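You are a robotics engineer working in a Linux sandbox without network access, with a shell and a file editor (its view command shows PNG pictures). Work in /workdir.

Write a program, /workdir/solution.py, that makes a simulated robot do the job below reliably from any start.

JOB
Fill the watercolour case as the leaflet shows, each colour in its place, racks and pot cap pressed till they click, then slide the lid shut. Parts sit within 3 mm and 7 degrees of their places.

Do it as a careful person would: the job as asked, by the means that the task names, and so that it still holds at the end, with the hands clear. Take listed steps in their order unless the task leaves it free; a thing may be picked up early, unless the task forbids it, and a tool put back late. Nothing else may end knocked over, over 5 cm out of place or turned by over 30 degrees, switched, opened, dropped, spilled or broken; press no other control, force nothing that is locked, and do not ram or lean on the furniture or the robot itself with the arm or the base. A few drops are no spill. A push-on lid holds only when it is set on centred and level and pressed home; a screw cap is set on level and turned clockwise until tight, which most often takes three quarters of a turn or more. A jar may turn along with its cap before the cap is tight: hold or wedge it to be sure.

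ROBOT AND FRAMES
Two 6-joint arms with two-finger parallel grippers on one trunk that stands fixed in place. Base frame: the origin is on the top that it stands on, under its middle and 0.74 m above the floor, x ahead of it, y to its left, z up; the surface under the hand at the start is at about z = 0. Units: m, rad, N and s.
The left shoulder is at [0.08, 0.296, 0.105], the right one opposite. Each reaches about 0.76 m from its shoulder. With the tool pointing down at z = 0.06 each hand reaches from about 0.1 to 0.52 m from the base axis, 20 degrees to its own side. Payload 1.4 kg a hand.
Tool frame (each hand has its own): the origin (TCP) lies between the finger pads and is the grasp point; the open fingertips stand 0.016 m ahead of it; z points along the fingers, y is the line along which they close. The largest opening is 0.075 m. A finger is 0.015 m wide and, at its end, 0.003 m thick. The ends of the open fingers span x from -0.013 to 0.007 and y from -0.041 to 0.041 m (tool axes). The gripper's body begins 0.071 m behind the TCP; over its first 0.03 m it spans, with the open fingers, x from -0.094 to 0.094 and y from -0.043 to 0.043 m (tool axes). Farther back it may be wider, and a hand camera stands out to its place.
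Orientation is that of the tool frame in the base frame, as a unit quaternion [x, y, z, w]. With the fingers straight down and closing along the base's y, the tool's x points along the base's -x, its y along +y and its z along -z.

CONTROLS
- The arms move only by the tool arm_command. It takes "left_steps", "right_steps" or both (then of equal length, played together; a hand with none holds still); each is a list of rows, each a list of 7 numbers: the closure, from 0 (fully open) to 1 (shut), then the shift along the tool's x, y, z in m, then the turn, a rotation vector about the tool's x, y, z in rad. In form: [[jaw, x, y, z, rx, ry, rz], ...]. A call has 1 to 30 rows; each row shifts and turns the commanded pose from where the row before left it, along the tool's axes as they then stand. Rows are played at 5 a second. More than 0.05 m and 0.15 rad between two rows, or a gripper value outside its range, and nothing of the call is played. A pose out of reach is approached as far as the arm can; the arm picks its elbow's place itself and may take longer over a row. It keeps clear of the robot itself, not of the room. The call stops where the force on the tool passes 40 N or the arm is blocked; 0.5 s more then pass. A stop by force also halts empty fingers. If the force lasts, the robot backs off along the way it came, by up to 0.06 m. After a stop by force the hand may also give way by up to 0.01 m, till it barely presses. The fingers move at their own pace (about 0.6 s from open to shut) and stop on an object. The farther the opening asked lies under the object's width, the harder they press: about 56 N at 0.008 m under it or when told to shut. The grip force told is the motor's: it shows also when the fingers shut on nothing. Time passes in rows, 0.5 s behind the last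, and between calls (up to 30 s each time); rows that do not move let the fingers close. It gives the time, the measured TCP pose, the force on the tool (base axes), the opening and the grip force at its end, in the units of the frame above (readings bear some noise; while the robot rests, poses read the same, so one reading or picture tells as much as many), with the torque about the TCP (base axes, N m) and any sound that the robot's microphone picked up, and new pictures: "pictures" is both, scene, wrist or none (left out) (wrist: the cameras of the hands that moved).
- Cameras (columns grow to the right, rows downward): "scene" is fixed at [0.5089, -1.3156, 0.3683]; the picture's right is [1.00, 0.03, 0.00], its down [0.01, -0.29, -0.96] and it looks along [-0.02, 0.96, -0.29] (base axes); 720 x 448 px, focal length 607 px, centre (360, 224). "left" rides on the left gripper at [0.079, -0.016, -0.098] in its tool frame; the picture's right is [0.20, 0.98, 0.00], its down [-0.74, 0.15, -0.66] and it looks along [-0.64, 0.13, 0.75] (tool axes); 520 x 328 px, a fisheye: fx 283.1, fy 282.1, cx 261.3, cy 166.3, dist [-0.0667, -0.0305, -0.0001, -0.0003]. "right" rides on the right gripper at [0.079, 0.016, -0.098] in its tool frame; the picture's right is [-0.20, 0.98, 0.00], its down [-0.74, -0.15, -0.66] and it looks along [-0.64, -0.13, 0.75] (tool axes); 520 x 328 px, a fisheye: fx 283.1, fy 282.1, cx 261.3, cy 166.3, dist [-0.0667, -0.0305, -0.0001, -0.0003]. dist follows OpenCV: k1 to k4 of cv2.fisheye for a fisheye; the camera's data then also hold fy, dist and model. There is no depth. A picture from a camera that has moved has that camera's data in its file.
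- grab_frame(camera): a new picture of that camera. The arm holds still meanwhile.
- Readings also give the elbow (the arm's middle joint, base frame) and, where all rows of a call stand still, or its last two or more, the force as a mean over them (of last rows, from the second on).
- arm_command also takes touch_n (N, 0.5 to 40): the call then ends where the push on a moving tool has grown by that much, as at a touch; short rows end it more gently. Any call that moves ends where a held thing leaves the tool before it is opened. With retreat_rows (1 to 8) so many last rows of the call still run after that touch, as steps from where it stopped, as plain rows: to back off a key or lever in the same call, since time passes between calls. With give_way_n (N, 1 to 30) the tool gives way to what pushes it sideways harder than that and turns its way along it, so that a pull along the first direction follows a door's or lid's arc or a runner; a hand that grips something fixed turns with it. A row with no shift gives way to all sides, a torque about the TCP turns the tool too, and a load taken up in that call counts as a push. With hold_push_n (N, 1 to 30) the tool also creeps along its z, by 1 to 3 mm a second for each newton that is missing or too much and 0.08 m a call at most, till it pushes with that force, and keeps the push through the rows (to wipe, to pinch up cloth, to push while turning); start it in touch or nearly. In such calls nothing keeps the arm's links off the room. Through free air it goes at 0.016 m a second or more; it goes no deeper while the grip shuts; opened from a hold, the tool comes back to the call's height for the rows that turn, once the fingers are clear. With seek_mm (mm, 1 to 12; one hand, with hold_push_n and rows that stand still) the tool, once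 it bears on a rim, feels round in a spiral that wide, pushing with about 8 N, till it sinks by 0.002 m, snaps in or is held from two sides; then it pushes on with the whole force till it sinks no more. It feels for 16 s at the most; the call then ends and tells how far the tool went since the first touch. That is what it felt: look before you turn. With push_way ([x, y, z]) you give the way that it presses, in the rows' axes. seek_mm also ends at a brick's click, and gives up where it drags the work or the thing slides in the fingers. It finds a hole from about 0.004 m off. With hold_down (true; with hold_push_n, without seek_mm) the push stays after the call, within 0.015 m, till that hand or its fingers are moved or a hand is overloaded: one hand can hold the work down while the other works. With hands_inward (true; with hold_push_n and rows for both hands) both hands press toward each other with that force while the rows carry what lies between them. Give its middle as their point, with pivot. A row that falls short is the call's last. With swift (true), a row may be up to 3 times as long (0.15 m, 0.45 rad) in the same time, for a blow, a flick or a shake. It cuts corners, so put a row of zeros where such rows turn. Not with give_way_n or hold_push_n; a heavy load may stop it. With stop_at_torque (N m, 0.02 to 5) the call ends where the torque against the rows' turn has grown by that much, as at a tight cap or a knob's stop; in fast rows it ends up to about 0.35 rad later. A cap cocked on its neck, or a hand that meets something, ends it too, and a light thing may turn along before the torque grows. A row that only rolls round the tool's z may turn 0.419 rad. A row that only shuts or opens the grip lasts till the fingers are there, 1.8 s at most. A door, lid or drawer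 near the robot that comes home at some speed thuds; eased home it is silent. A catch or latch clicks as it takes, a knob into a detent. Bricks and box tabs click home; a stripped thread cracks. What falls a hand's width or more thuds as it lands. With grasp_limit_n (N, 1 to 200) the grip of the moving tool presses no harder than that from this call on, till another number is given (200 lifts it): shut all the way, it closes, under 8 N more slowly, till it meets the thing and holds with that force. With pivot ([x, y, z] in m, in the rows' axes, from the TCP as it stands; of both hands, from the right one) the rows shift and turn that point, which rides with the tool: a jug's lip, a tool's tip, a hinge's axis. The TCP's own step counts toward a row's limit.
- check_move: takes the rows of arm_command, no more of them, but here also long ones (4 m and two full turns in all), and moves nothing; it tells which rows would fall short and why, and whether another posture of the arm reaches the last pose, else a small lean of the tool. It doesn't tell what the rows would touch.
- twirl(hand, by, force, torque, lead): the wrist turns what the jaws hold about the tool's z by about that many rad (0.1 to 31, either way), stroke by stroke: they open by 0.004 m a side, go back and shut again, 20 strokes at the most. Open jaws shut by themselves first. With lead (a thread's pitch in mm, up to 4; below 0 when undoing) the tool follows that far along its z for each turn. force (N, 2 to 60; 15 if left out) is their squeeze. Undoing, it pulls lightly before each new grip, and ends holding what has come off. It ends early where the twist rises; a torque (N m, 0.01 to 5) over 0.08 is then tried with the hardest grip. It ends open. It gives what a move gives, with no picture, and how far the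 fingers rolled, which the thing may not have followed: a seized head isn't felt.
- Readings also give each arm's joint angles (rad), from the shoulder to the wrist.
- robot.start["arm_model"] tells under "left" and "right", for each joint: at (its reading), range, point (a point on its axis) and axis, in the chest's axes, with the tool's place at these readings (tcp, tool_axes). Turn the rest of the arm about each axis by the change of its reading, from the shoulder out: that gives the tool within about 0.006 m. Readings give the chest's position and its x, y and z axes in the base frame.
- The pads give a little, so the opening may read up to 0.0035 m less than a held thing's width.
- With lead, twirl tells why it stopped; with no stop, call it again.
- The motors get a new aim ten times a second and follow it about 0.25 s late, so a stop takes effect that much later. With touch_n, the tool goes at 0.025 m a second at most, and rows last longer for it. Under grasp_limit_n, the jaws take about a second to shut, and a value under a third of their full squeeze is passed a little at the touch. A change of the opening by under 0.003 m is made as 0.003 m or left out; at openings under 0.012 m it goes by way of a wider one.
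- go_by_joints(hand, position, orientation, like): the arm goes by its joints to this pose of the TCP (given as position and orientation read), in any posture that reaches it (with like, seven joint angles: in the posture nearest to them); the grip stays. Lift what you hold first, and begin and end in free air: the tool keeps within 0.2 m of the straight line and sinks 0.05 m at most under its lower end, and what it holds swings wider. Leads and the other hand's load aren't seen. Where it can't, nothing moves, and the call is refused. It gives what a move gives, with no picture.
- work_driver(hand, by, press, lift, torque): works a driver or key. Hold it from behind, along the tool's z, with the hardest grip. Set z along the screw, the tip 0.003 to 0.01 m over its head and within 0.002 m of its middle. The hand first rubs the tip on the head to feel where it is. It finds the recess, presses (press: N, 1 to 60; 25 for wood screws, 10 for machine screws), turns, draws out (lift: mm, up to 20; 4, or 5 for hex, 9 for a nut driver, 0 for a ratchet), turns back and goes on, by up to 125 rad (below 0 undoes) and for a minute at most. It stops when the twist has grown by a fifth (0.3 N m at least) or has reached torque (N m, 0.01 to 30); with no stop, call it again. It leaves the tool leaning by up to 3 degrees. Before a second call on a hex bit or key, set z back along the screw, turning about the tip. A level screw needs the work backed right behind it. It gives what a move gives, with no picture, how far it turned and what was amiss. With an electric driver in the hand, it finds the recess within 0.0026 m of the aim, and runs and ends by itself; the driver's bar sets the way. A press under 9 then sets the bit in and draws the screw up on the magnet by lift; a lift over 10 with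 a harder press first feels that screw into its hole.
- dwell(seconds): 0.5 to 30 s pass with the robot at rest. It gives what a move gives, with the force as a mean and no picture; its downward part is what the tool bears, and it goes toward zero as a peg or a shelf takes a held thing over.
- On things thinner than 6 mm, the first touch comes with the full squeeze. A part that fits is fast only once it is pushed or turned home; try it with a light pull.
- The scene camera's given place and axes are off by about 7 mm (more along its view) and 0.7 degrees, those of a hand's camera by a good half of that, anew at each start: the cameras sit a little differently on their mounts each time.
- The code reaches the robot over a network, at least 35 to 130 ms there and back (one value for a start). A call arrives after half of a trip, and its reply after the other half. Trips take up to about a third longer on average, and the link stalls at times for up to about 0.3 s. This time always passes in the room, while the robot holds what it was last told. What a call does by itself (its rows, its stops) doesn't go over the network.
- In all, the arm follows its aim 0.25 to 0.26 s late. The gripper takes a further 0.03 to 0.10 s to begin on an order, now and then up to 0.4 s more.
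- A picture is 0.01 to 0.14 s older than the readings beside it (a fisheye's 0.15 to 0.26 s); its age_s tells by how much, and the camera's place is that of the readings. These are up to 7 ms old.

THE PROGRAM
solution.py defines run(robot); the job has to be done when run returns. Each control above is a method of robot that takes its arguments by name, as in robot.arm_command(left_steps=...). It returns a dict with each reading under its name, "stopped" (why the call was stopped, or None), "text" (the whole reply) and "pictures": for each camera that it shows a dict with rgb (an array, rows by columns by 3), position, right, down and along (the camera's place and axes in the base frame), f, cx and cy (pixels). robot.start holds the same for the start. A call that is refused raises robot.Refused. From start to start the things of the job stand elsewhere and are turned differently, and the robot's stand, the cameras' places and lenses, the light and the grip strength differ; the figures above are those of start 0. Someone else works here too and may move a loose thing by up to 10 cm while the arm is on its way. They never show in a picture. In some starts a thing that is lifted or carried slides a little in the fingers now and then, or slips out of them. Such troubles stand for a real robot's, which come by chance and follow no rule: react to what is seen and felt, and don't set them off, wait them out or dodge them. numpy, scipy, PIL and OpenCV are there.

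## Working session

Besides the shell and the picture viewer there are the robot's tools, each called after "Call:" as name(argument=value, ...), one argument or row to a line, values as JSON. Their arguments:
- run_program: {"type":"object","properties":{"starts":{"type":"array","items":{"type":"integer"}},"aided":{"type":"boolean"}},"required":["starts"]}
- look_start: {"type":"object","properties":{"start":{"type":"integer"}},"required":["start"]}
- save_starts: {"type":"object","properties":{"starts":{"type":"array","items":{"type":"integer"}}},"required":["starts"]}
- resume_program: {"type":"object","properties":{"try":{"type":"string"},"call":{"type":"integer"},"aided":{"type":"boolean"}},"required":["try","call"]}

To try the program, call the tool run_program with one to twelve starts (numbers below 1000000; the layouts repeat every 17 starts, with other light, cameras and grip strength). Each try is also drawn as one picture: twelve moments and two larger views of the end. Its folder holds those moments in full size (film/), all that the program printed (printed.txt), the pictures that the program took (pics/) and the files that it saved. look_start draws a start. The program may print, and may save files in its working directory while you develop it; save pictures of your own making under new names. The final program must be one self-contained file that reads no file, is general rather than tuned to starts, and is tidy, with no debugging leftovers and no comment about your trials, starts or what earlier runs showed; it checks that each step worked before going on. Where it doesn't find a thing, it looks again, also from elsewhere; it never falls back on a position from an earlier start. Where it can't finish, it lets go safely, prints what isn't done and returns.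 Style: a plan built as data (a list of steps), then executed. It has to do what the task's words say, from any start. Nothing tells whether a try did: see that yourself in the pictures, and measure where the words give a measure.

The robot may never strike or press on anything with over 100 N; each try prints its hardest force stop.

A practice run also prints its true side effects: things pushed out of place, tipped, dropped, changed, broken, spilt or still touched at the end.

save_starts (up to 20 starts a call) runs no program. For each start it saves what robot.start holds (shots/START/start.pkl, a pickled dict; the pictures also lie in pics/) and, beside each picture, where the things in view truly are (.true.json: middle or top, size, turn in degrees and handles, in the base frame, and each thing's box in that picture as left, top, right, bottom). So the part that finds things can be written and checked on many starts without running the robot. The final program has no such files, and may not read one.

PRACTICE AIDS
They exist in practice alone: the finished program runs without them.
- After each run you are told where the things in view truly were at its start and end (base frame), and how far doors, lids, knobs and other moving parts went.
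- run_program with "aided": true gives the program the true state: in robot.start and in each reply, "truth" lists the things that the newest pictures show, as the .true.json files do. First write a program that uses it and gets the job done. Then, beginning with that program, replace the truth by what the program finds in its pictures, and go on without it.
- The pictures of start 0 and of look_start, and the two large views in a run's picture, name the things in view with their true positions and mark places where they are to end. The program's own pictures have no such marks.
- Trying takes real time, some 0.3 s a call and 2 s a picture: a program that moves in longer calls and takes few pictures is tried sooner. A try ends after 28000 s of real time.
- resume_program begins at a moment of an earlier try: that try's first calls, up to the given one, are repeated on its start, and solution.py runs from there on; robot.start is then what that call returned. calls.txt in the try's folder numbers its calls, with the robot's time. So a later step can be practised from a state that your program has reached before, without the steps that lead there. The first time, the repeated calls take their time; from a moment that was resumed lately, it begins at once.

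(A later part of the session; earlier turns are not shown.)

View /workdir/pics/a.png

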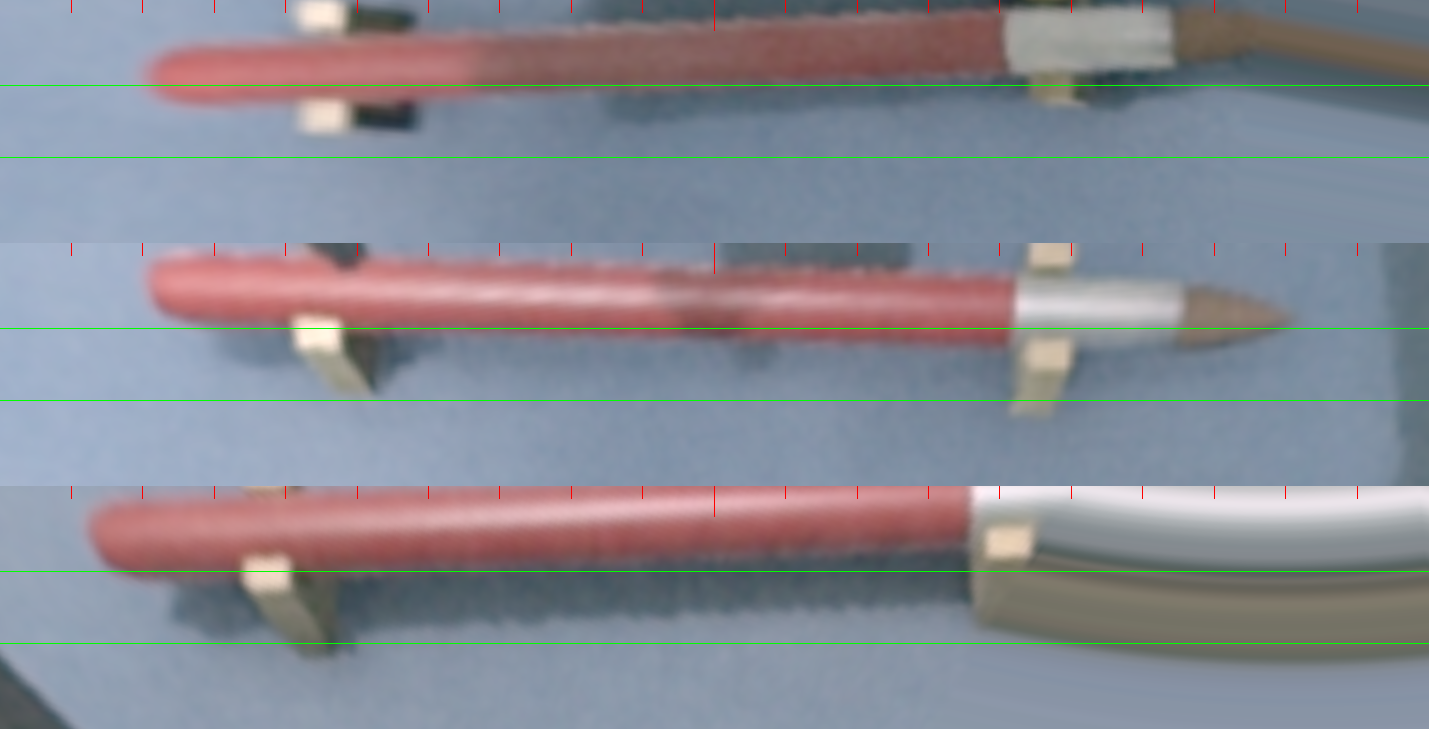

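```bash
cd /workdir && python3 - <<'E'
p='/workdir/src/b_vision.py';s=open(p).read()
i,j=s.index('WELL, POT, CAP ='),s.index('BRUSH_RADIUS, BRUSH_BUTT')
s=s[:i]+'''WELL, POT, CAP = (16.2, 17), (19, 24), (20.7, 10)
WELL_MOUTH = 13.6


def cylinder_wire(radius, height, eye, top, bottom=ANY):
    """The outline of a cylinder; top and bottom are the looks of its ends when they face the eye."""
    wires = []
    for z, look, sign in ((height, top, 1), (0, bottom, -1)):
        end = ring(radius, z, look, count=44) * (1, 1, 1, sign, sign, 1, 1)
        if sign * (eye[2] - MM * z) < 0.1 * norm(eye):
            end = ring(radius, z, ANY)
            end = end[facing(end, eye)]
        wires.append(end)
    if norm(eye[:2]) > 2.5 * MM * radius:
        for sign in (1, -1):
            angle = np.arctan2(eye[1], eye[0]) + sign * np.arccos(MM * radius / norm(eye[:2]))
            x, y = radius * np.cos(angle), radius * np.sin(angle)
            wires.append(edge((x, y, 0), (x, y, height), ANY, 3.5))
    return np.vstack(wires)


def well_wire(eye, up=UP):
    mouth = ring(WELL_MOUTH, WELL[1], BRIGHT) * (1, 1, 1, -1, -1, -1, 1)
    return np.vstack([cylinder_wire(*WELL, eye, BRIGHT, BRIGHT)] + [mouth] * bool(eye[2] > 0.3 * norm(eye)))


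def pot_wire(eye, up=UP):
    wire = cylinder_wire(*POT, eye, LINE)
    wire[wire[:, 6] == LINE, :2] *= 0.984
    return wire


def cap_wire(eye, up=UP):
    return cylinder_wire(*CAP, eye, PAINTED, PAINTED)


'''+s[j:]
s=s.replace('4.5, -78.5, 42, 62, 78.5','4.5, -80, 41, 64.5, 80')
s=s.replace('''                wires.append(edge(spot - along, spot + along, BRIGHT, 2.2))
''','''                wires.append(edge(spot - along, spot + along, BRIGHT, 2.2))
                if other == (2, 1) and not wires[0][0, 6] == PAINTED:
                    spot = (normal + UP) * PAINT
                    wires.append(edge(spot - 0.9 * along, spot + 0.9 * along, ANY, 2.2))
''')
open(p,'w').write(s)

p='/workdir/src/g_room.py';s=open(p).read()
s=s.replace('''BRUSH_RESTS = [((-58, y - 3, 0), (-38, y + 3, 23)) for y in (55, -48)]
''','''BRUSH_RESTS = [((a, y - 3, 0), (b, y + 3, top)) for y in (55, -48) for a, b, top in ((-57, -53, 20), (-53, -43, 13.5), (-43, -39, 20))]
''')
s=s.replace('''    def boxes(self, skip=()):''','''    def settled(self, kind, T, grow=0.0):
        """The pose in which a part comes to rest if let down from the level pose T, with its supports grown a little."""
        points = apply(T, kind.surface)
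        points = points[points[:, 2] < points[:, 2].min() + 0.0008]
        support = np.zeros(len(points))
        for place, low, high in self.furniture():
            if high[2] != 20 or kind is not BRUSH_KIND:
                over = box_distance(apply(inv(place), points)[:, :2], MM * np.array(low[:2]), MM * np.array(high[:2])) < grow
                support[over] = np.maximum(support[over], MM * high[2])
        middle, slope = apply(T, kind.middle), np.zeros(2)
        for step in (0.07, 0.012, 0.002):
            slopes = slope + step * np.c_[(*combinations(around(6, 1), around(6, 1)),)]
            lifts = (support - points[:, 2] - slopes @ (points - middle)[:, :2].T).max(1)
            best = (lifts + 0.0005 * norm(slopes)).argmin()
            slope = slopes[best]
        return pose(middle + lifts[best] * UP) @ rot((slope[1], -slope[0], 0)) @ pose(-middle) @ T

    def boxes(self, skip=()):''')
open(p,'w').write(s)

p='/workdir/src/f_parts.py';s=open(p).read()
i,j=s.index('@dataclass(eq=False)\nclass Kind'),s.index('class Mosaic')
s=s[:i]+'''def upright(x, y, z):
    return (-x, -y, 0), (x, y, z)


class Kind:
    """A sort of part: its wire, its boxes in mm, the turns that leave it the same and the ways it can lie."""

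    def __init__(self, name, count, wire, boxes, symmetry, turns=(), patch=None, propped=0):
        self.name, self.count, self.wire, self.boxes, self.symmetry = name, count, wire, boxes, symmetry
        self.patch = patch          # where its paint shows, in mm: half length, half width, height
        self.propped = propped      # how high over the board it is laid out
        self.round = len(symmetry) > 2 and symmetry[1, 2, 2] == 1
        low, high = MM * np.array(boxes[0])
        self.middle, self.half = (low + high) / 2, (high - low) / 2
        self.corners = MM * np.vstack([box_corners(*box) for box in boxes])
        self.surface = np.c_[(*combinations(*(np.linspace(a, b, np.clip(int((b - a) / 0.001), 2, 45)) for a, b in zip(low, high))),)]
        self.surface = self.surface[box_distance(self.surface, low, high) > -1e-6]
        if self.round:
            self.surface = self.surface[norm(self.surface[:, :2]) <= high[0]]
        self.rests = [shift(z=-apply(turn @ pose(-self.middle), self.corners)[:, 2].min()) @ turn @ pose(-self.middle)
                      for turn in (np.eye(4), *turns)]
        radius = self.half.min()
        centres = combinations(*(np.linspace(a + radius, b - radius, 1 + int(np.ceil((b - a - 2 * radius) / 0.03 - 1e-6)))
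                                 for a, b in zip(low, high)))
        self.balls = np.c_[(*centres, np.full(len(centres[0]), radius))]


HALF_TURN, ALL_ROUND = np.array([0, np.pi]), np.arange(24) * 15 * DEG
ON_SIDE, ON_END, OVER = rot_y(np.pi / 2), rot_x(np.pi / 2), rot_y(np.pi)
PAN_KIND = Kind("pan", 10, pan_wire, [upright(10, 15, 14)], rot_z(HALF_TURN), (ON_SIDE, ON_END, OVER), (6, 10, 14))
RACK_KIND = Kind("rack", 2, rack_wire, [upright(*RACK)], rot_z(HALF_TURN))
WELL_KIND = Kind("well", 2, well_wire, [upright(16, 16, 17)], rot_z(ALL_ROUND), (ON_SIDE, OVER))
POT_KIND = Kind("pot", 1, pot_wire, [upright(19, 19, 24)], rot_z(ALL_ROUND), (ON_SIDE, OVER))
CAP_KIND = Kind("cap", 1, cap_wire, [upright(CAP[0], *CAP)], rot_z(ALL_ROUND), (), (11, 11, 10))
BRUSH_KIND = Kind("brush", 1, brush_wire, [((-80, -4.5, -4.5), (80, 4.5, 4.5))], rot_x(ALL_ROUND), (), (35, 1, 3), 7.5)
LID_KIND = Kind("lid", 1, lid_wire, [upright(*LID), upright(*HANDLE)], rot_z(HALF_TURN), propped=7)
KINDS = (LID_KIND, RACK_KIND, BRUSH_KIND, CAP_KIND, WELL_KIND, POT_KIND, PAN_KIND)


@dataclass(eq=False)
class Part:
    kind: Kind
    T: np.ndarray
    score: float = 0.0
    paint: np.ndarray = None    # its tone
    colour: str = None

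    @property
    def middle(self):
        return apply(self.T, self.kind.middle)

    def overlaps(self, other):
        return any(box_distance(apply(inv(a.T), b.middle) - a.kind.middle, -a.kind.half, a.kind.half) < 0.9 * b.kind.half[:2].min()
                   for a, b in ((self, other), (other, self)))


def paint_at(view, kind, T):
    """The tone of a part's paint if it lies at T, or None where that doesn't show."""
    if kind.patch is None:
        return None
    if kind is not BRUSH_KIND and apply(inv(T), view.eye)[2] < MM * kind.patch[2] + 0.2 * norm(view.eye - T[:3, 3]):
        return None
    x, y = combinations(np.linspace(-1, 1, 5), np.linspace(-1, 1, 5))
    pixels = view.project(apply(T, MM * np.c_[x, y, 1 + 0 * x] * kind.patch))
    shown = view.sees(pixels)
    return np.median(sample(view.tone, pixels[shown]), 0) if shown.sum() > 5 else None


'''+s[j:]
s=s.replace('def __init__(self, views, ground, low, high, height):\n        self.low = np.array(low)','def __init__(self, views, ground, low, high, height):')
open(p,'w').write(s)
E
cat > src/i_find.py <<'E'


# ---------------------------------------------------------------- finding the parts

VIEW_NOISE = np.diag([0.001, 0.001, 0.0004, 0.004, 0.004, 0.01]) ** 2
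PLAN_HEIGHTS = MM * np.array([11, 15.5, 22, 30])


def examine(kind, T, views, spread):
    """A part as fitted near T in several views, scored by how well they bear it out."""
    doubt, scores, weights, paints = np.diag(np.square(spread)), [], [], []
    for view in views:
        paint = paint_at(view, kind, T)
        found = fit(view, kind.wire, T, doubt + VIEW_NOISE, (6, 4, 2.5), paint)
        share = found.count / len(kind.wire(apply(inv(T), view.eye), T[2, :3]))
        if share < 0.3:
            continue
        scores.append(found.score)
        weights.append(share ** 2 * (0.05 + worth(view, apply(T, kind.middle))))
        if found.score > 0.3:
            T = nudge(T, doubt @ np.linalg.solve(doubt + VIEW_NOISE, between(T, found.T)))
            doubt = np.linalg.inv(np.linalg.inv(doubt) + np.linalg.solve(np.eye(6) + found.info @ VIEW_NOISE, found.info))
        paints += [paint for paint in [paint_at(view, kind, found.T)] if paint is not None]
    return Part(kind, T, np.dot(scores, weights) / (sum(weights) + 0.02), np.median(paints, 0) if paints else None)


def best_views(views, kind, T, count=3):
    corners = apply(T, np.vstack([kind.corners[:8], kind.middle]))
    worths = [worth(view, corners).mean() * view.sees(view.project(corners)).mean() ** 2 for view in views]
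    return [views[k] for k in np.argsort(worths)[::-1][:count] if worths[k] > 0.15 * max(worths)]


def resting_part(room, kind, T, views):
    """The part that lies at about the level pose T, flat or leaning on an edge."""
    views = best_views(views, kind, room.settled(kind, T))
    loose = (0.003, 0.003, 0.0003, 0.008, 0.008, min(0.1, 0.003 / kind.half.max()))
    if kind is LID_KIND:
        loose = (0.006, 0.006, 0.003, 0.03, 0.03, 0.03)
    rest = inv(flat(*apply(T, kind.middle)[:2], 0)) @ T
    parts = []
    for grow in (0.002, -0.002):
        guess = room.settled(kind, T, grow)
        if not parts or norm(between(parts[0][0], guess)[3:]) > 0.05:
            leaning = norm(between(T, guess)[3:]) > 0.03
            parts.append((guess, examine(kind, guess, views, np.maximum(loose, (0, 0, 0.001, 0.04, 0.04, 0)) if leaning else loose)))
    return max((part for _, part in parts), key=lambda part: part.score)


def candidates(room, views, low, high, kinds, plans):
    for kind in kinds:
        for rest in kind.rests:
            wire = kind.wire(apply(inv(rest), 9 * UP), rest[2, :3])
            wire = np.c_[apply(rest, wire[:, :3]), wire[:, 3:6] @ rest[:3, :3].T]
            height = PLAN_HEIGHTS[np.abs(PLAN_HEIGHTS - np.median(wire[:, 2]) - MM * kind.propped).argmin()]
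            if height not in plans:
                plans[height] = Mosaic(views, room.ground, low, high, height)
            upright_round = kind.round and abs(rest[2, 2]) > 0.9
            for score, T in plans[height].peaks(wire, 0 if upright_round else np.pi, 3 * kind.count + 4):
                for end in HALF_TURN[:1 + (kind is BRUSH_KIND or abs(rest[2, 2]) < 0.1)]:
                    yield score, kind, level(T) @ rot_z(end) @ rest
E
./build.sh; cat > t15.py <<'E'
from dbg2 import *
NAMES={'paint pan':'pan','pan rack':'rack','mixing well':'well','rinsing pot':'pot','pot cap':'cap','travel brush':'brush','sliding lid':'lid'}
def get(s):
    room,views,truth,C=pickle.load(open(f'cal{s}.pkl','rb'))
    tc=[t for t in truth if t['name']=='watercolour case'][0];A=room.case.T@inv(flat(*tc['centre'][:2],tc['yaw']*DEG))
    return room,views,[(NAMES[t['name']],apply(A,t['centre']),t['tilt']) for t in truth if t['name'] in NAMES],C
if __name__=='__main__':
  for s in map(int,sys.argv[1:]):
    room,views,truth,C=get(s);t=time.time()
    for v in views: v.blocked|=v.cover([apply(room.case.T,MM*box_corners(*upright(CASE_LENGTH,CASE_WIDTH,CASE_HEIGHT))),apply(room.leaflet,MM*leaflet_corners())],2)
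    P=bench_points(room);out=[]
    for sc,kind,T in candidates(room,views,P[:,:2].min(0),P[:,:2].max(0),KINDS,{}):
        p=resting_part(room,kind,T,views)
        near=min(truth,key=lambda t:norm(t[1]-p.middle)+.03*(t[0]!=kind.name))
        out.append(dict(s=s,kind=kind.name,peak=sc,score=p.score,T=p.T,mid=p.middle,paint=p.paint,near=near[0],d=norm(near[1]-p.middle),tilt=near[2],up=T[2,2]))
    pickle.dump(out,open(f'cand{s}.pkl','wb'));print(s,len(out),round(time.time()-t,1),len(truth))
E
python3 t15.py 0 13; python3 - <<'E'
import pickle,numpy as np
for s in (13,):
    o=pickle.load(open(f'/workdir/cand{s}.pkl','rb'))
    for k in ('lid','rack','brush','cap','well','pot','pan'):
        print(k,' '.join('%.2f/%.2f%s%s'%(c['score'],c['peak'],'USO'[1-int(round(c['up']))],'[%s %d]'%(c['near'],c['d']*1000) if c['d']<.02 else '') for c in sorted([c for c in o if c['kind']==k],key=lambda c:-c['score'])[:36 if k=='pan' else 6]))
E
```

```text
Traceback (most recent call last):
  File "/workdir/t15.py", line 12, in <module>
    for sc,kind,T in candidates(room,views,P[:,:2].min(0),P[:,:2].max(0),KINDS,{}):
                     ~~~~~~~~~~^^^^^^^^^^^^^^^^^^^^^^^^^^^^^^^^^^^^^^^^^^^^^^^^^^^
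  File "/workdir/lib.py", line 1382, in candidates
    plans[height] = Mosaic(views, room.ground, low, high, height)
                    ~~~~~~^^^^^^^^^^^^^^^^^^^^^^^^^^^^^^^^^^^^^^^
  File "/workdir/lib.py", line 1055, in __init__
    self.points = np.dstack([x, y, ground(np.dstack([x, y]), 0.01) + height])
                                   ~~~~~~^^^^^^^^^^^^^^^^^^^^^^^^^
  File "/workdir/lib.py", line 1130, in ground
    beside = [box_distance(apply(inv(board.T), points * (1, 1, 0))[..., :2], -half, half) for board in self.boards]
                                               ~~~~~~~^~~~~~~~~~~
ValueError: operands could not be broadcast together with shapes (725,701,2) (3,) 
Traceback (most recent call last):
  File "<stdin>", line 3, in <module>
FileNotFoundError: [Errno 2] No such file or directory: '/workdir/cand13.pkl'
```

```bash
cd /workdir && sed -i 's/ground(np.dstack(\[x, y\]), 0.01) + height/ground(np.dstack([x, y, 0 * x]), 0.01) + height/' src/f_parts.py && sed -i 's/apply(inv(board.T), points \* (1, 1, 0))/apply(inv(board.T), points)/' src/g_room.py && ./build.sh && python3 t15.py 0 & sleep 1; cd /workdir; python3 t15.py 13; wait; cat > t16.py <<'E'
import pickle,numpy as np,sys
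for s in map(int,sys.argv[1:]):
    o=pickle.load(open(f'/workdir/cand{s}.pkl','rb'))
    for k in ('lid','rack','brush','cap','well','pot','pan'):
        print(k,' '.join('%d/%d%s%s'%(100*c['score'],100*c['peak'],'USO'[1-int(round(c['up']))],'[%s%d]'%(c['near'],c['d']*1000) if c['d']<.02 else '') for c in sorted([c for c in o if c['kind']==k],key=lambda c:-c['score'])[:45 if k=='pan' else 6]))
E
python3 t16.py 0 13
```

```text
0 310 17.6 16
13 310 18.6 15
lid 95/75U[lid8] 48/49U 48/41U 36/36U 35/33U 29/32U
rack 85/77U 72/58U 67/60U 64/68U[rack5] 60/50U 55/45U
brush 62/68U 60/68U 49/66U 47/66U 46/65U 45/65U
cap 79/84U 43/53U 42/52U 36/61U[well14] 32/58U[pot13] 31/75U[well5]
well 87/89U[well1] 87/91O[well1] 81/68O[well4] 77/64U[well4] 63/50S 63/50S
pot 64/62O[pot4] 63/54S 62/54S 52/61U[pot4] 51/53S 50/59O
pan 86/75O[pan2] 81/65O 80/62O 80/78O[pan5] 78/71O 77/60O[rack3] 75/68O 75/59U[pan3] 74/66O 72/67U[pan8] 71/77U[pan7] 70/75U[pan5] 70/61U[pan4] 70/61O 69/74U[pan2] 69/57O[rack18] 69/64O 67/68U[pan8] 65/76O[pan5] 64/54U 63/62O[pan2] 59/57U[pan7] 59/68U 59/64U 58/65U 58/67U[pan5] 56/60S[lid14] 55/70U 55/54S 54/60U[rack3] 54/57U 54/52S 53/51S[pan6] 53/62U 53/49S 53/55S 52/52S[rack9] 52/48S 52/62S 52/64U 52/52S 51/61U 50/51S 50/50S 50/60S[lid12]
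lid 94/65U[lid7] 64/43U[lid17] 46/28U 46/31U 44/30U 43/29U[lid18]
rack 83/75U 82/79U 68/62U 67/59U 67/57U 66/64U
brush 70/59U[brush6] 61/64U 58/63U[brush16] 57/64U 55/63U[brush10] 54/69U
cap 64/72U 53/57U 48/54U[pot10] 46/55U 42/54U 34/66U[well5]
well 89/85U[well2] 86/86O[well2] 64/76U[well0] 63/78O[well0] 59/50S[pan9] 59/50S[pan9]
pot 77/64O[pot10] 61/66U[pot9] 61/48U 55/49O 54/38S 54/53O
pan 83/73O[pan6] 82/68O[pan7] 80/67O 80/76S[pan4] 79/68O 79/68O 79/67O 78/65O 78/73O 78/58O 78/70O 77/69O 77/76O[pan5] 77/55S 76/74U[pan3] 76/60O 75/70U[pan5] 73/73O[pan3] 73/69U[pan6] 72/61U[pan5] 71/74U[pan5] 71/52U[pan6] 70/53S[pan8] 69/76S[pan6] 68/59U[pan4] 67/75S[pan6] 66/75U[pan6] 66/57S[lid15] 63/65U 61/67U 61/64U 61/58U 60/58S[lid15] 60/68U 59/63S 58/49S[pan15] 58/70U 58/60S[lid15] 57/52O[pan9] 57/53S[pan11] 57/41S 57/55U 57/57S[lid17] 56/60S 56/75S[pan6]
```

```bash
cd /workdir && python3 - <<'E'
p='/workdir/src/b_vision.py';s=open(p).read()
s=s.replace('''    wire = cylinder_wire(*POT, eye, LINE)
    wire[wire[:, 6] == LINE, :2] *= 0.984
    return wire
''','''    return cylinder_wire(*POT, eye, ANY)
''').replace("(16.2, 17), (19, 24), (20.7, 10)","(16.2, 17), (18.8, 24), (20.7, 10)")
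open(p,'w').write(s)
p='/workdir/src/f_parts.py';s=open(p).read()
s=s.replace("rot_z(ALL_ROUND), (ON_SIDE, OVER))","rot_z(ALL_ROUND), (ON_SIDE,))")
open(p,'w').write(s)
E
cat > src/i_find.py <<'E'


# ---------------------------------------------------------------- finding the parts

VIEW_NOISE = np.diag([0.001, 0.001, 0.0004, 0.004, 0.004, 0.01]) ** 2
PLAN_HEIGHTS = MM * np.array([11, 15.5, 22, 30])
TABLE_TONE = 12


def top_tone(view, kind, T):
    """The tone of the middle of a part's upper face, on the scale of the ground round it; None if hidden."""
    top = np.abs(T[2, :3]) > 0.7
    spots = np.c_[(*combinations(*([np.sign(T[2, k])] if top[k] else np.linspace(-0.55, 0.55, 5) for k in range(3))),)]
    middle = kind.middle - (0.02, 0, 0) * np.array(kind is BRUSH_KIND)
    face = view.project(apply(T, middle + spots * kind.half))
    ground = view.project(apply(T, middle) * (1, 1, 0) + ring(38, 0, ANY)[:, :3])
    face, ground = (sample(view.tone, pixels)[view.sees(pixels)] for pixels in (face, ground))
    return TABLE_TONE * np.median(face, 0) / np.median(ground.max(1)) if len(face) > 8 < len(ground) else None


def examine(kind, T, views, spread):
    """A part as fitted near T in several views, scored by how well they bear it out."""
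    doubt, scores, weights, tones = np.diag(np.square(spread)), [], [], []
    for view in views:
        found = fit(view, kind.wire, T, doubt + VIEW_NOISE, (6, 4, 2.5), paint_at(view, kind, T))
        share = found.count / len(kind.wire(apply(inv(T), view.eye), T[2, :3]))
        if share < 0.3:
            continue
        scores.append(found.score)
        weights.append(share ** 2 * (0.05 + worth(view, apply(T, kind.middle))))
        tones.append(top_tone(view, kind, found.T))
        if found.score > 0.3:
            T = nudge(T, doubt @ np.linalg.solve(doubt + VIEW_NOISE, between(T, found.T)))
            doubt = np.linalg.inv(np.linalg.inv(doubt) + np.linalg.solve(np.eye(6) + found.info @ VIEW_NOISE, found.info))
    tones = [tone for tone in tones if tone is not None]
    return Part(kind, T, np.dot(scores, weights) / (sum(weights) + 0.02), np.median(tones, 0) if tones else None)


def best_views(views, kind, T, count=3):
    corners = apply(T, np.vstack([kind.corners[:8], kind.middle]))
    worths = [worth(view, corners).mean() * view.sees(view.project(corners)).mean() ** 2 for view in views]
    return [views[k] for k in np.argsort(worths)[::-1][:count] if worths[k] > 0.15 * max(worths)]


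def resting_part(room, kind, T, views):
    """The part that lies at about the level pose T, flat or leaning on an edge."""
    guesses = [room.settled(kind, T, grow) for grow in (0.002, -0.002)]
    views, parts = best_views(views, kind, guesses[0]), []
    for guess in guesses[:1 + (norm(between(*guesses)[3:]) > 0.05)]:
        spread = (0.003, 0.003, 0.0003, 0.008, 0.008, min(0.1, 0.003 / kind.half.max()))
        if kind is LID_KIND or norm(between(T, guess)[3:]) > 0.03:
            spread = np.maximum(spread, (0, 0, 0.0015, 0.04, 0.04, 0))
        parts.append(examine(kind, guess, views, spread))
    return max(parts, key=lambda part: part.score)


def candidates(kind, rest, plan_at):
    """Level poses at which the edges of a part lying one way up show in the plans."""
    wire = kind.wire(apply(inv(rest), 9 * UP), rest[2, :3])
    wire = np.c_[apply(rest, wire[:, :3]), wire[:, 3:6] @ rest[:3, :3].T]
    plan = plan_at(PLAN_HEIGHTS[np.abs(PLAN_HEIGHTS - np.median(wire[:, 2]) - MM * kind.propped).argmin()])
    standing = abs(rest[2, 2]) > 0.9
    for score, T in plan.peaks(wire, 0 if kind.round and standing else np.pi, 60):
        for end in HALF_TURN[:1 + (kind is BRUSH_KIND or not standing)]:
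            yield level(T) @ rot_z(end) @ rest


def hide(views, hulls):
    for view in views:
        view.blocked = view.blocked | view.cover(hulls, 1)
E
./build.sh; cat > t17.py <<'E'
from t15 import *
from functools import lru_cache
for s in map(int,sys.argv[1:]):
    room,views,truth,C=get(s);t=time.time()
    hide(views,[apply(room.case.T,MM*box_corners(*upright(CASE_LENGTH,CASE_WIDTH,CASE_HEIGHT))),apply(room.leaflet,MM*leaflet_corners())])
    P=bench_points(room);out=[];plan=lru_cache(None)(lambda h:Mosaic(views,room.ground,P[:,:2].min(0),P[:,:2].max(0),h));known=[]
    for kind in KINDS:
      for r,rest in enumerate(kind.rests[:2] if kind is PAN_KIND else kind.rests[:1]):
        ps=[]
        for T in candidates(kind,rest,plan):
            if any(k.overlaps(Part(kind,T)) for k in known if k.kind is not LID_KIND): continue
            ps.append(resting_part(room,kind,T,views))
            if len(ps)>=(24 if kind in(PAN_KIND,BRUSH_KIND) else 3*kind.count+5): break
        n=0;seen=[]
        for p in sorted(ps,key=lambda p:-p.score):
            if any(k.overlaps(p) for k in seen) and kind is not BRUSH_KIND: continue
            seen.append(p)
            near=min(truth,key=lambda t:norm(t[1]-p.middle)+.03*(t[0]!=kind.name))
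            out.append(dict(s=s,kind=kind.name,rest=r,score=p.score,T=p.T,mid=p.middle,paint=p.paint,near=near[0],d=norm(near[1]-p.middle),tilt=near[2],up=T[2,2],rank=len(seen)))
            if n<kind.count and kind not in(PAN_KIND,BRUSH_KIND): known.append(p);n+=1
    pickle.dump(out,open(f'cand{s}.pkl','wb'))
E
time (python3 t17.py 0 1 2 3 4 5 6 7 8 & python3 t17.py 9 10 11 12 13 14 15 16; wait); cat > t16.py <<'E'
import pickle,numpy as np,sys
O=[pickle.load(open(f'/workdir/cand{s}.pkl','rb')) for s in range(17)]
for k,n in (('lid',2),('rack',3),('cap',2),('well',3),('pot',3)):
    print(k,' | '.join('%d: '%s+' '.join('%d%s'%(100*c['score'],'*' if c['d']<.016 and c['near']==k else '') for c in [c for c in o if c['kind']==k][:n]) for s,o in enumerate(O)))
for s,o in enumerate(O):
    print(s,'cap',[c for c in o if c['kind']=='cap'][0]['paint'].round(1),'brush',[(int(c['score']*100),int(c['d']*1000),c['paint'].round(1).tolist()) for c in o if c['kind']=='brush' and c['paint'] is not None and c['paint'][0]>1.1*c['paint'][1]][:3])
E
python3 t16.py
```

```text
lid 0: 95* 35 | 1: 91* 39 | 2: 93* 13 | 3: 90* 32 | 4: 94* 36 | 5: 92* | 6: 95* 31 | 7: 93* 33 | 8: 93* 32 | 9: 89* 41 | 10: 86* 22 | 11: 92* | 12: 95* | 13: 94* 5 | 14: 90* 31 | 15: 88* 19 | 16: 94* 31
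rack 0: 85 64* 44 | 1: 91* 87 40 | 2: 86* 76 34 | 3: 90 88 | 4: 82 72 34 | 5: 84 74 39 | 6: 91 87 45 | 7: 82 76 32 | 8: 79* 77* 40 | 9: 89 88 35 | 10: 80 75* | 11: 91* 89* 48 | 12: 91 89 47 | 13: 83 82 40 | 14: 92* 87* | 15: 90 85 | 16: 91* 89 46
cap 0: 79 37 | 1: 69 37 | 2: 64 42 | 3: 81 39 | 4: 75 40 | 5: 71 38 | 6: 76 44 | 7: 71 54 | 8: 67 45 | 9: 71 47 | 10: 74 32 | 11: 83 39 | 12: 73 51 | 13: 64 49 | 14: 76* 46 | 15: 73 35 | 16: 81 42
well 0: 87* 77* 33 | 1: 86* 63* 37 | 2: 81* 78* 40 | 3: 91* 86* 44 | 4: 82* 79* 34 | 5: 86* 75* 42 | 6: 89* 89* 50 | 7: 79* 69* 41 | 8: 78* 67* 35 | 9: 93* 86* 42 | 10: 85* 81* 33 | 11: 85* 83* 39 | 12: 91* 91* 36 | 13: 89* 64* 34 | 14: 85* 82* 40 | 15: 87* 81* 36 | 16: 92* 57* 53
pot 0: 68* 50 35 | 1: 73* 47 45 | 2: 60* 36 36 | 3: 73* 48 43 | 4: 69* 50 41 | 5: 68* 47 47 | 6: 74* 50 49 | 7: 65* 36 34 | 8: 63* 38 37 | 9: 67* 37 35 | 10: 67* 35 30 | 11: 73* 40 37 | 12: 77* 47 43 | 13: 78* 44 37 | 14: 78* 45 42 | 15: 72* 38 38 | 16: 75* 46 46
0 cap [ 7.5  9.9 14. ] brush []
1 cap [ 7.2  9.5 13.8] brush [(76, 8, [13.100000381469727, 8.199999809265137, 8.300000190734863]), (65, 9, [13.199999809265137, 8.399999618530273, 8.600000381469727]), (63, 14, [13.0, 8.399999618530273, 8.699999809265137])]
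2 cap [ 8.3 10.4 15.2] brush []
3 cap [ 7.5  9.8 14.3] brush [(70, 4, [13.5, 8.5, 8.699999809265137]), (62, 36, [13.5, 8.300000190734863, 8.399999618530273]), (62, 10, [13.100000381469727, 8.399999618530273, 8.600000381469727])]
4 cap [ 7.3  9.3 13.4] brush [(69, 35, [13.199999809265137, 8.199999809265137, 8.199999809265137]), (68, 3, [13.0, 8.399999618530273, 8.600000381469727]), (65, 17, [12.899999618530273, 8.399999618530273, 8.699999809265137])]
5 cap [ 7.4  9.4 13.4] brush [(73, 4, [13.399999618530273, 8.399999618530273, 8.5]), (61, 35, [13.600000381469727, 8.5, 8.600000381469727]), (60, 12, [13.300000190734863, 8.600000381469727, 8.699999809265137])]
6 cap [ 7.1  9.6 14.1] brush [(69, 35, [13.199999809265137, 8.199999809265137, 8.100000381469727]), (67, 13, [13.600000381469727, 8.300000190734863, 8.300000190734863]), (67, 15, [12.899999618530273, 8.399999618530273, 8.699999809265137])]
7 cap [ 7.   9.2 13.4] brush [(41, 37, [13.399999618530273, 9.199999809265137, 9.399999618530273]), (37, 38, [12.399999618530273, 9.699999809265137, 9.699999809265137])]
8 cap [ 8.   9.7 13.6] brush []
9 cap [ 8.1 10.4 14.9] brush [(70, 1, [13.100000381469727, 8.5, 8.399999618530273]), (62, 12, [12.800000190734863, 8.199999809265137, 8.199999809265137])]
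10 cap [ 7.   9.4 13.8] brush [(63, 34, [13.199999809265137, 8.600000381469727, 8.5]), (58, 136, [14.600000381469727, 13.199999809265137, 12.399999618530273]), (57, 8, [13.699999809265137, 8.600000381469727, 8.600000381469727])]
11 cap [ 7.6  9.8 14.5] brush [(50, 13, [12.0, 8.0, 8.100000381469727]), (48, 12, [11.699999809265137, 7.699999809265137, 7.900000095367432])]
12 cap [ 7.4  9.3 13.2] brush [(72, 1, [13.0, 8.199999809265137, 8.399999618530273]), (64, 36, [13.199999809265137, 8.199999809265137, 8.399999618530273]), (63, 9, [12.600000381469727, 8.199999809265137, 8.100000381469727])]
13 cap [ 7.6  9.5 13.2] brush [(69, 6, [12.199999809265137, 8.399999618530273, 8.399999618530273]), (58, 16, [12.100000381469727, 8.300000190734863, 8.600000381469727]), (55, 10, [12.300000190734863, 8.300000190734863, 8.699999809265137])]
14 cap [ 7.5  9.5 13.4] brush [(61, 39, [15.600000381469727, 14.100000381469727, 12.5]), (56, 35, [13.300000190734863, 8.5, 8.699999809265137]), (50, 38, [11.199999809265137, 9.100000381469727, 9.399999618530273])]
15 cap [ 7.9 10.3 15.1] brush [(74, 3, [13.399999618530273, 8.199999809265137, 8.300000190734863]), (64, 11, [12.899999618530273, 8.600000381469727, 8.699999809265137]), (62, 6, [13.5, 8.300000190734863, 8.5])]
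16 cap [ 7.4  9.6 13.6] brush [(73, 3, [12.800000190734863, 8.300000190734863, 8.300000190734863]), (62, 37, [13.199999809265137, 8.399999618530273, 8.600000381469727]), (56, 8, [13.100000381469727, 8.5, 8.399999618530273])]
real	1m17.472s
user	2m28.006s
sys	0m0.998s
```

```bash
cd /workdir && python3 - <<'E'
import pickle,numpy as np,cv2
O=[pickle.load(open(f'/workdir/cand{s}.pkl','rb')) for s in range(17)]
im=np.full((17*46,1560,3),255,np.uint8)
for s,o in enumerate(O):
    for r,x0,n in ((0,0,16),(1,1000,9)):
        for k,c in enumerate([c for c in o if c['kind']=='pan' and c['rest']==r and c['paint'] is not None][:n]):
            col=tuple(map(float,np.clip(c['paint'][::-1]**2*.8,0,255)));x=x0+k*60
            cv2.rectangle(im,(x,s*46),(x+56,s*46+26),col,-1)
            true=c['near']=='pan' and c['d']<.014
            cv2.putText(im,'%d%s'%(c['score']*100,('*%d'%c['tilt']) if true else ''),(x,s*46+40),0,.42,(0,0,0) if true else (0,0,255))
cv2.imwrite('pics/a.png',im)
E
```

```text
(no output)
```

View /workdir/pics/a.png

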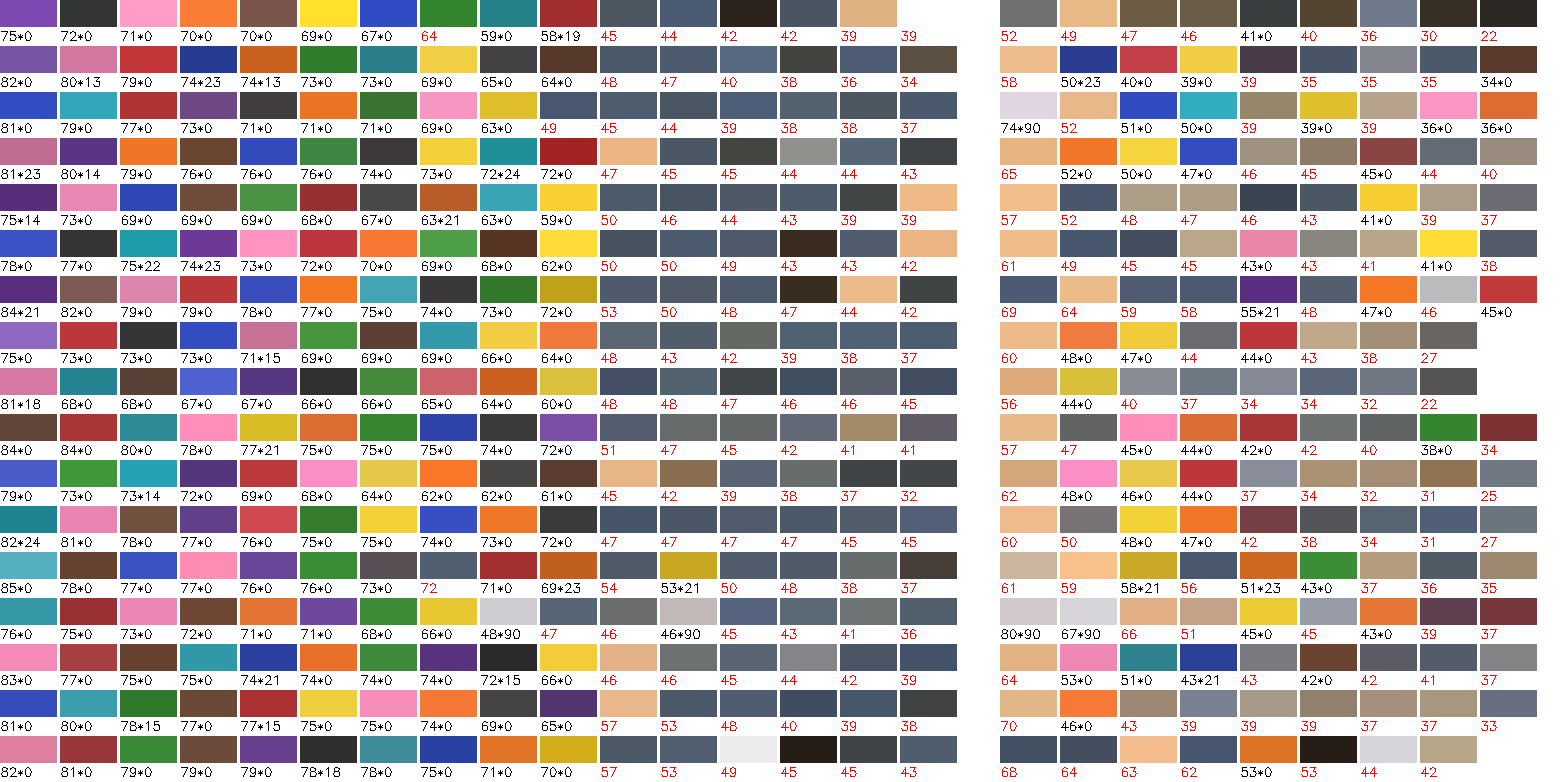

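```bash
cd /workdir && python3 - <<'E'
import pickle,numpy as np,cv2
from scipy.optimize import linear_sum_assignment
np.set_printoptions(precision=2,suppress=True,linewidth=150)
O=[pickle.load(open(f'/workdir/cand{s}.pkl','rb')) for s in range(17)]
P=dict(yellow=(240,210,55),orange=(240,118,40),red=(185,52,55),pink=(240,135,185),purple=(105,58,148),blue=(50,75,190),teal=(42,150,165),green=(58,140,55),brown=(105,70,52),black=(55,55,55))
L=lambda t:np.log(t)
pr=np.array([np.sqrt(np.array(v)/.8) for v in P.values()]);cl={k:[] for k in P}
for o in O:
    c=[c['paint'] for c in o if c['kind']=='pan' and c['rest']==0 and c['tilt']<45 and c['d']<.014 and c['near']=='pan']
    d=L(np.array(c))[:,None]-L(pr);d=d-.6*d.mean(2,keepdims=True)
    for i,j in zip(*linear_sum_assignment((d**2).sum(2))): cl[list(P)[j]].append(c[i])
for k,v in cl.items():
    v=np.array(v);m=np.median(v,0);l=L(v);c=l-l.mean(1,keepdims=True);p=L(m)-L(m).mean();u=p/np.linalg.norm(p)
    al=c@u-np.linalg.norm(p);ac=np.linalg.norm(c-np.outer(c@u,u),axis=1);va=l.mean(1)-L(m).mean()
    print(k,len(v),m.round(1),'|p| %.2f along %.2f..%.2f across %.2f val %.2f..%.2f'%(np.linalg.norm(p),al.min(),al.max(),ac.max(),va.min(),va.max()))
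for k in ('rack','well','pot','lid'): 
    v=np.array([c['paint'] for o in O for c in o if c['kind']==k and c['rank']==1]);print(k,np.median(v,0),v.min(0),v.max(0))
print([c['paint'] for o in O for c in o if c['kind']=='pan' and c['rest']==1 and c['tilt']>45 and c['d']<.014])
print(np.array([c['paint'] for o in O for c in o if c['kind']=='pan' and c['rest']==0 and c['d']>.02 and c['score']>.5]))
E
```

```text
yellow 17 [17.3 16.   8.1] |p| 0.59 along -0.15..0.25 across 0.02 val -0.22..0.05
orange 17 [17.1 12.1  7.2] |p| 0.62 along -0.15..0.07 across 0.06 val -0.11..0.08
red 17 [14.7  8.2  8.4] |p| 0.47 along -0.18..0.15 across 0.03 val -0.15..0.24
pink 17 [17.1 13.  15. ] |p| 0.20 along -0.02..0.02 across 0.03 val -0.11..0.07
purple 17 [11.5  8.9 13.2] |p| 0.28 along -0.06..0.08 across 0.05 val -0.11..0.19
blue 16 [ 8.   9.8 15.4] |p| 0.48 along -0.12..0.04 across 0.04 val -0.13..0.13
teal 17 [ 7.8 13.8 14.5] |p| 0.49 along -0.17..0.17 across 0.02 val -0.13..0.14
green 16 [ 8.6 13.1  8.3] |p| 0.36 along -0.06..0.05 across 0.04 val -0.11..0.11
brown 16 [11.4  9.4  8.1] |p| 0.24 along -0.10..0.08 across 0.03 val -0.15..0.15
black 16 [8.6 8.5 8.5] |p| 0.01 along -0.03..0.02 across 0.02 val -0.17..0.18
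rack [13.91 13.79 14.14] [12.92 12.8  13.02] [14.82 14.64 15.2 ]
well [13.24 13.09 13.2 ] [11.08 10.92 10.83] [14.55 14.04 14.24]
pot [11.86 11.99 12.26] [9.55 9.72 9.9 ] [13.9  13.9  14.46]
lid [10.41 11.18 12.12] [10.13 10.97 11.68] [11.8  12.04 12.35]
[array([16.76, 16.33, 16.82], dtype=float32), array([16.13, 15.8 , 15.85], dtype=float32), array([16.36, 16.26, 16.44], dtype=float32)]
[[ 8.01 12.82  7.59]
 [ 9.72 10.63 11.63]
 [ 9.53 10.17 10.96]
 [ 9.71 10.63 11.61]
 [ 9.95 10.68 11.62]
 [ 9.92 10.56 11.42]
 [10.22 10.74 11.84]
 [10.05 10.88 11.88]
 [ 9.97 10.55 11.29]
 [10.06 10.72 11.7 ]
 [17.02 15.17 13.21]
 [ 9.78 10.55 11.44]
 [ 9.87 10.53 11.34]
 [10.02 10.86 11.81]]
```

```bash
cd /workdir && python3 - <<'E'
p='/workdir/src/b_vision.py';s=open(p).read()
s=s.replace('''                      edge(neck - side, end - side), edge(end + side, neck + side)])
''','''                      edge(neck - side, end - side), edge(end + side, neck + side),
                      edge(end - side, tip - 0.4 * side, WARM, 1.5), edge(tip + 0.4 * side, end + side, WARM, 1.5)])
''').replace('''butt, neck, end = (np.array([x, 0, 0]) for x in (BRUSH_BUTT + BRUSH_RADIUS, BRUSH_NECK, BRUSH_FERRULE))''',
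'''butt, neck, end, tip = np.outer([BRUSH_BUTT + BRUSH_RADIUS, BRUSH_NECK, BRUSH_FERRULE, BRUSH_TIP - 3], (1, 0, 0))''')
s=s.replace("The outline of the handle and ferrule;","The outline of the handle, ferrule and hair;")
open(p,'w').write(s)
p='/workdir/src/c_scene.py';s=open(p).read()
s=s[:s.index('def find_case')]+'''def blobs(views, mask_of, bench, height, step, trim):
    """Patches that a mask marks at a height over the bench: each one's pose, half length and half width."""
    x, y = np.meshgrid(np.arange(-0.6, 0.1, step), np.arange(-0.6, 0.6, step))
    points = apply(bench, np.dstack([x, y, 0 * x + height]))
    weights = [worth(view, points) ** 2 for view in views]
    marked = sum(weight * mask_of(sample(view.tone, view.project(points))) for view, weight in zip(views, weights))
    marked = np.uint8(marked > 0.4 * sum(weights) + 1e-4)
    for how, size in ((cv2.MORPH_CLOSE, 3), (cv2.MORPH_OPEN, trim)):
        marked = cv2.morphologyEx(marked, how, np.ones((size, size)))
    for blob in cv2.findContours(marked, cv2.RETR_EXTERNAL, cv2.CHAIN_APPROX_SIMPLE)[0]:
        (u, v), sides, degrees = cv2.minAreaRect(blob)
        T = bench @ flat(x[0, 0] + u * step, y[0, 0] + v * step, (degrees + 90 * (sides[0] < sides[1])) * DEG)
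        yield T, max(sides) * step / 2, min(sides) * step / 2


def find_case(views, bench):
    """About where the wooden case stands, maybe end for end; None if it doesn't show."""
    for T, length, width in blobs(views, lambda tone: ramp(warmth(tone), 0.15, 0.35), bench, MM * CASE_HEIGHT / 2, 0.006, 5):
        if abs(length - MM * CASE_LENGTH) < 0.03 > abs(width - MM * CASE_WIDTH):
            return T
    return None
'''
open(p,'w').write(s)
p='/workdir/src/f_parts.py';s=open(p).read()
s=s.replace('''def upright(''','''# Tones on a scale on which the table has TABLE_TONE.
TABLE_TONE, WHITE = 12, {None: (15.5, 15.3, 15.5)}
PAINTS = {"yellow": (17.3, 16, 8.1), "orange": (17.1, 12.1, 7.2), "red": (14.7, 8.2, 8.4), "pink": (17.1, 13, 15),
          "purple": (11.5, 8.9, 13.2), "blue": (8, 9.8, 15.4), "teal": (7.8, 13.8, 14.5), "green": (8.6, 13.1, 8.3),
          "brown": (11.4, 9.4, 8.1), "black": (8.6, 8.5, 8.5)}
TOP_TONES = {"rack": (13.9, 13.8, 14.1), "well": (13.2, 13.1, 13.2), "pot": (11.9, 12, 12.3),
             "cap": (7.5, 9.6, 13.8), "brush": (13, 8.3, 8.5)}


def unlike(tone, colour):
    """The squared distance of a tone from a colour, in units of what shade and glare do to it."""
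    seen, wanted = np.log(tone), np.log(colour)
    light = seen.mean(-1) - wanted.mean()
    hue = wanted - wanted.mean()
    off = seen - wanted - light[..., None]
    paler = off @ unit(hue)
    return (light / 0.13) ** 2 + (paler / (0.03 + 0.22 * norm(hue))) ** 2 + (norm(off) ** 2 - paler ** 2) / 0.035 ** 2


def upright(''')
s=s.replace('''    paint: np.ndarray = None    # its tone
    colour: str = None
''','''    tone: np.ndarray = None
    colour: str = None          # of a pan's paint, once that has been seen
    seat: np.ndarray = None     # its pose in the case, once it is there
''')
open(p,'w').write(s)
p='/workdir/src/i_find.py';s=open(p).read()
s=s.replace('TABLE_TONE = 12\n','')
s=s[:s.index('def candidates')]+'''def merit(part):
    """A part's score, less for a wrong colour; this also names the paint of a pan."""
    if part.kind is LID_KIND:
        return part.score
    if part.tone is None:
        return part.score - 0.15
    tones = {None: TOP_TONES.get(part.kind.name)}
    if part.kind is PAN_KIND:
        tones = PAINTS if part.T[2, 2] > 0.7 else WHITE
    part.colour = min(tones, key=lambda name: unlike(part.tone, tones[name]))
    return part.score - 0.02 * max(0, unlike(part.tone, tones[part.colour]) - 4)


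def candidates(room, views, kind, rest, plan_at):
    """Level poses at which a part may lie one way up, the likeliest first."""
    if kind is BRUSH_KIND:
        def red(tone):
            return ramp(np.log(tone[..., 0] / tone[..., 1:].max(-1)), 0.12, 0.25) * ramp(tone[..., 1] / tone[..., 2], 1.12, 1.06)
        return [T @ rot_z(end) @ shift(-MM * (BRUSH_BUTT + BRUSH_NECK) / 2) @ rest
                for T, length, width in blobs(views, red, room.bench, 0.016, 0.002, 1) if length > 0.04 > 2 * width for end in HALF_TURN]
    wire = kind.wire(apply(inv(rest), 9 * UP), rest[2, :3])
    wire = np.c_[apply(rest, wire[:, :3]), wire[:, 3:6] @ rest[:3, :3].T]
    plan = plan_at(PLAN_HEIGHTS[np.abs(PLAN_HEIGHTS - np.median(wire[:, 2]) - MM * kind.propped).argmin()])
    standing = abs(rest[2, 2]) > 0.9
    return [level(T) @ rot_z(end) @ rest for T in plan.peaks(wire, 0 if kind.round and standing else np.pi)
            for end in HALF_TURN[:2 - standing]]


def hide(views, hulls):
    for view in views:
        view.blocked = view.blocked | view.cover(hulls, 1)


def find_parts(room, views, points):
    """Add to the room's parts those missing ones that the views show among the points."""
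    plan_at = cache(lambda height: Mosaic(views, room.ground, points[:, :2].min(0), points[:, :2].max(0), height))

    def vacant(part):
        return not any(part.overlaps(other) or part.colour and part.colour == other.colour
                       for other in room.parts if other.kind is not LID_KIND)

    for kind in KINDS:
        def missing():
            return kind.count - sum(part.kind is kind for part in room.parts)

        found = []
        for rest in kind.rests if missing() else ():
            places = [T for T in candidates(room, views, kind, rest, plan_at) if vacant(Part(kind, T))]
            found += [resting_part(room, kind, T, views) for T in places[:2 * missing() + 8]]
            for part in sorted(found, key=merit, reverse=True):
                if missing() and merit(part) > (0.5 if rest is kind.rests[-1] else 0.57) and vacant(part):
                    room.parts.append(part)
            if not missing():
                break
'''
open(p,'w').write(s)
p='/workdir/src/f_parts.py';s=open(p).read()
s=s.replace("def peaks(self, wire, period, count):","def peaks(self, wire, period):").replace("""The best level poses of a wire seen from above, each as a score and a pose at the plan's height.""","""The level poses that best fit a wire seen from above, the best first.""")
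s=s.replace("reverse=True)[:count]","reverse=True)[:80]").replace("[(score, pose(self.points[r, c]) @ rot_z(turn[r, c])) for score, r, c in found]","[pose(self.points[r, c]) @ rot_z(turn[r, c]) for _, r, c in found]")
open(p,'w').write(s)
p='/workdir/src/a_geometry.py';s=open(p).read()
s=s.replace("from dataclasses import dataclass, field\n","from dataclasses import dataclass\nfrom functools import cache\n").replace("from scipy.optimize import linear_sum_assignment\n","")
open(p,'w').write(s)
E
./build.sh; cat > t18.py <<'E'
from t15 import *
for s in map(int,sys.argv[1:]):
    room,views,truth,C=get(s);t=time.time()
    hide(views,[apply(room.case.T,MM*box_corners(*upright(CASE_LENGTH,CASE_WIDTH,CASE_HEIGHT))),apply(room.leaflet,MM*leaflet_corners())])
    find_parts(room,views,bench_points(room));txt=''
    for p in room.parts:
        near=min(truth,key=lambda t:norm(t[1]-p.middle)+.03*(t[0]!=p.kind.name));d=norm(near[1]-p.middle)
        if d>.012 and p.kind.name not in('rack','cap') or d<.012 and abs(near[2]-tilt_of(p.T)/DEG)>4 and p.kind is not BRUSH_KIND or merit(p)<.58: txt+=' [%s %s m%.2f d%d t%d/%d]'%(p.kind.name,p.colour,merit(p),d*1000,tilt_of(p.T)/DEG,near[2])
    print(s,len(room.parts),'%.0fs'%(time.time()-t),'brush',[fmt(inv(room.boards[1].T)@p.T) for p in room.parts if p.kind is BRUSH_KIND],txt)
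    pickle.dump((room.bench,room.leaflet,[b.T for b in room.boards],room.case.T,[(p.kind.name,p.T,p.colour) for p in room.parts],[a.errors for a in room.arms]),open(f'room{s}.pkl','wb'))
E
python3 t18.py 0 1 2 3 4 5 6 7 8 >o1 & python3 t18.py 9 10 11 12 13 14 15 16 >o2; wait; cat o1 o2
```

```text
0 18 9s brush ['(-46.5 1.3 17.5 y-89.7 t1.4)']  [rack None m0.64 d5 t11/0] [pan green m0.65 d20 t0/0] [pan red m0.58 d5 t1/19]
1 18 10s brush ['(-47.4 -1.1 15.8 y-89.9 t1.0)']  [well None m0.64 d14 t3/14] [pan blue m0.75 d8 t16/23]
2 18 11s brush ['(-46.3 -0.7 15.2 y-89.6 t1.1)'] 
3 18 9s brush ['(-47.5 -0.2 14.5 y-89.7 t0.9)']  [pan green m0.76 d6 t7/0]
4 18 7s brush ['(-48.9 -1.0 14.7 y-90.0 t0.6)'] 
5 18 8s brush ['(-49.3 -0.7 15.9 y-90.8 t2.6)'] 
6 18 7s brush ['(-48.8 -1.4 15.5 y-90.6 t2.3)']  [pan green m0.73 d3 t5/0]
7 18 8s brush ['(-47.7 1.1 17.8 y-90.1 t1.1)'] 
8 18 7s brush ['(-46.5 1.2 17.4 y-90.3 t0.1)'] 
9 18 9s brush ['(-48.3 0.4 17.8 y-90.0 t0.6)'] 
10 18 10s brush ['(-46.6 1.9 17.7 y-89.9 t1.2)'] 
11 18 9s brush ['(-46.5 1.4 17.3 y-89.7 t0.4)'] 
12 18 11s brush ['(-48.3 0.4 17.7 y-90.2 t1.2)']  [pan orange m0.70 d5 t14/23] [pan None m0.58 d125 t179/0]
13 18 8s brush ['(-47.4 0.8 17.7 y-89.5 t0.7)'] 
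14 18 6s brush ['(-50.0 1.1 17.8 y-90.6 t1.0)']  [pan blue m0.75 d6 t13/21]
15 18 7s brush ['(-48.5 0.5 17.5 y-90.1 t1.2)'] 
16 18 9s brush ['(-46.8 0.4 17.6 y-89.6 t0.9)'] 
```

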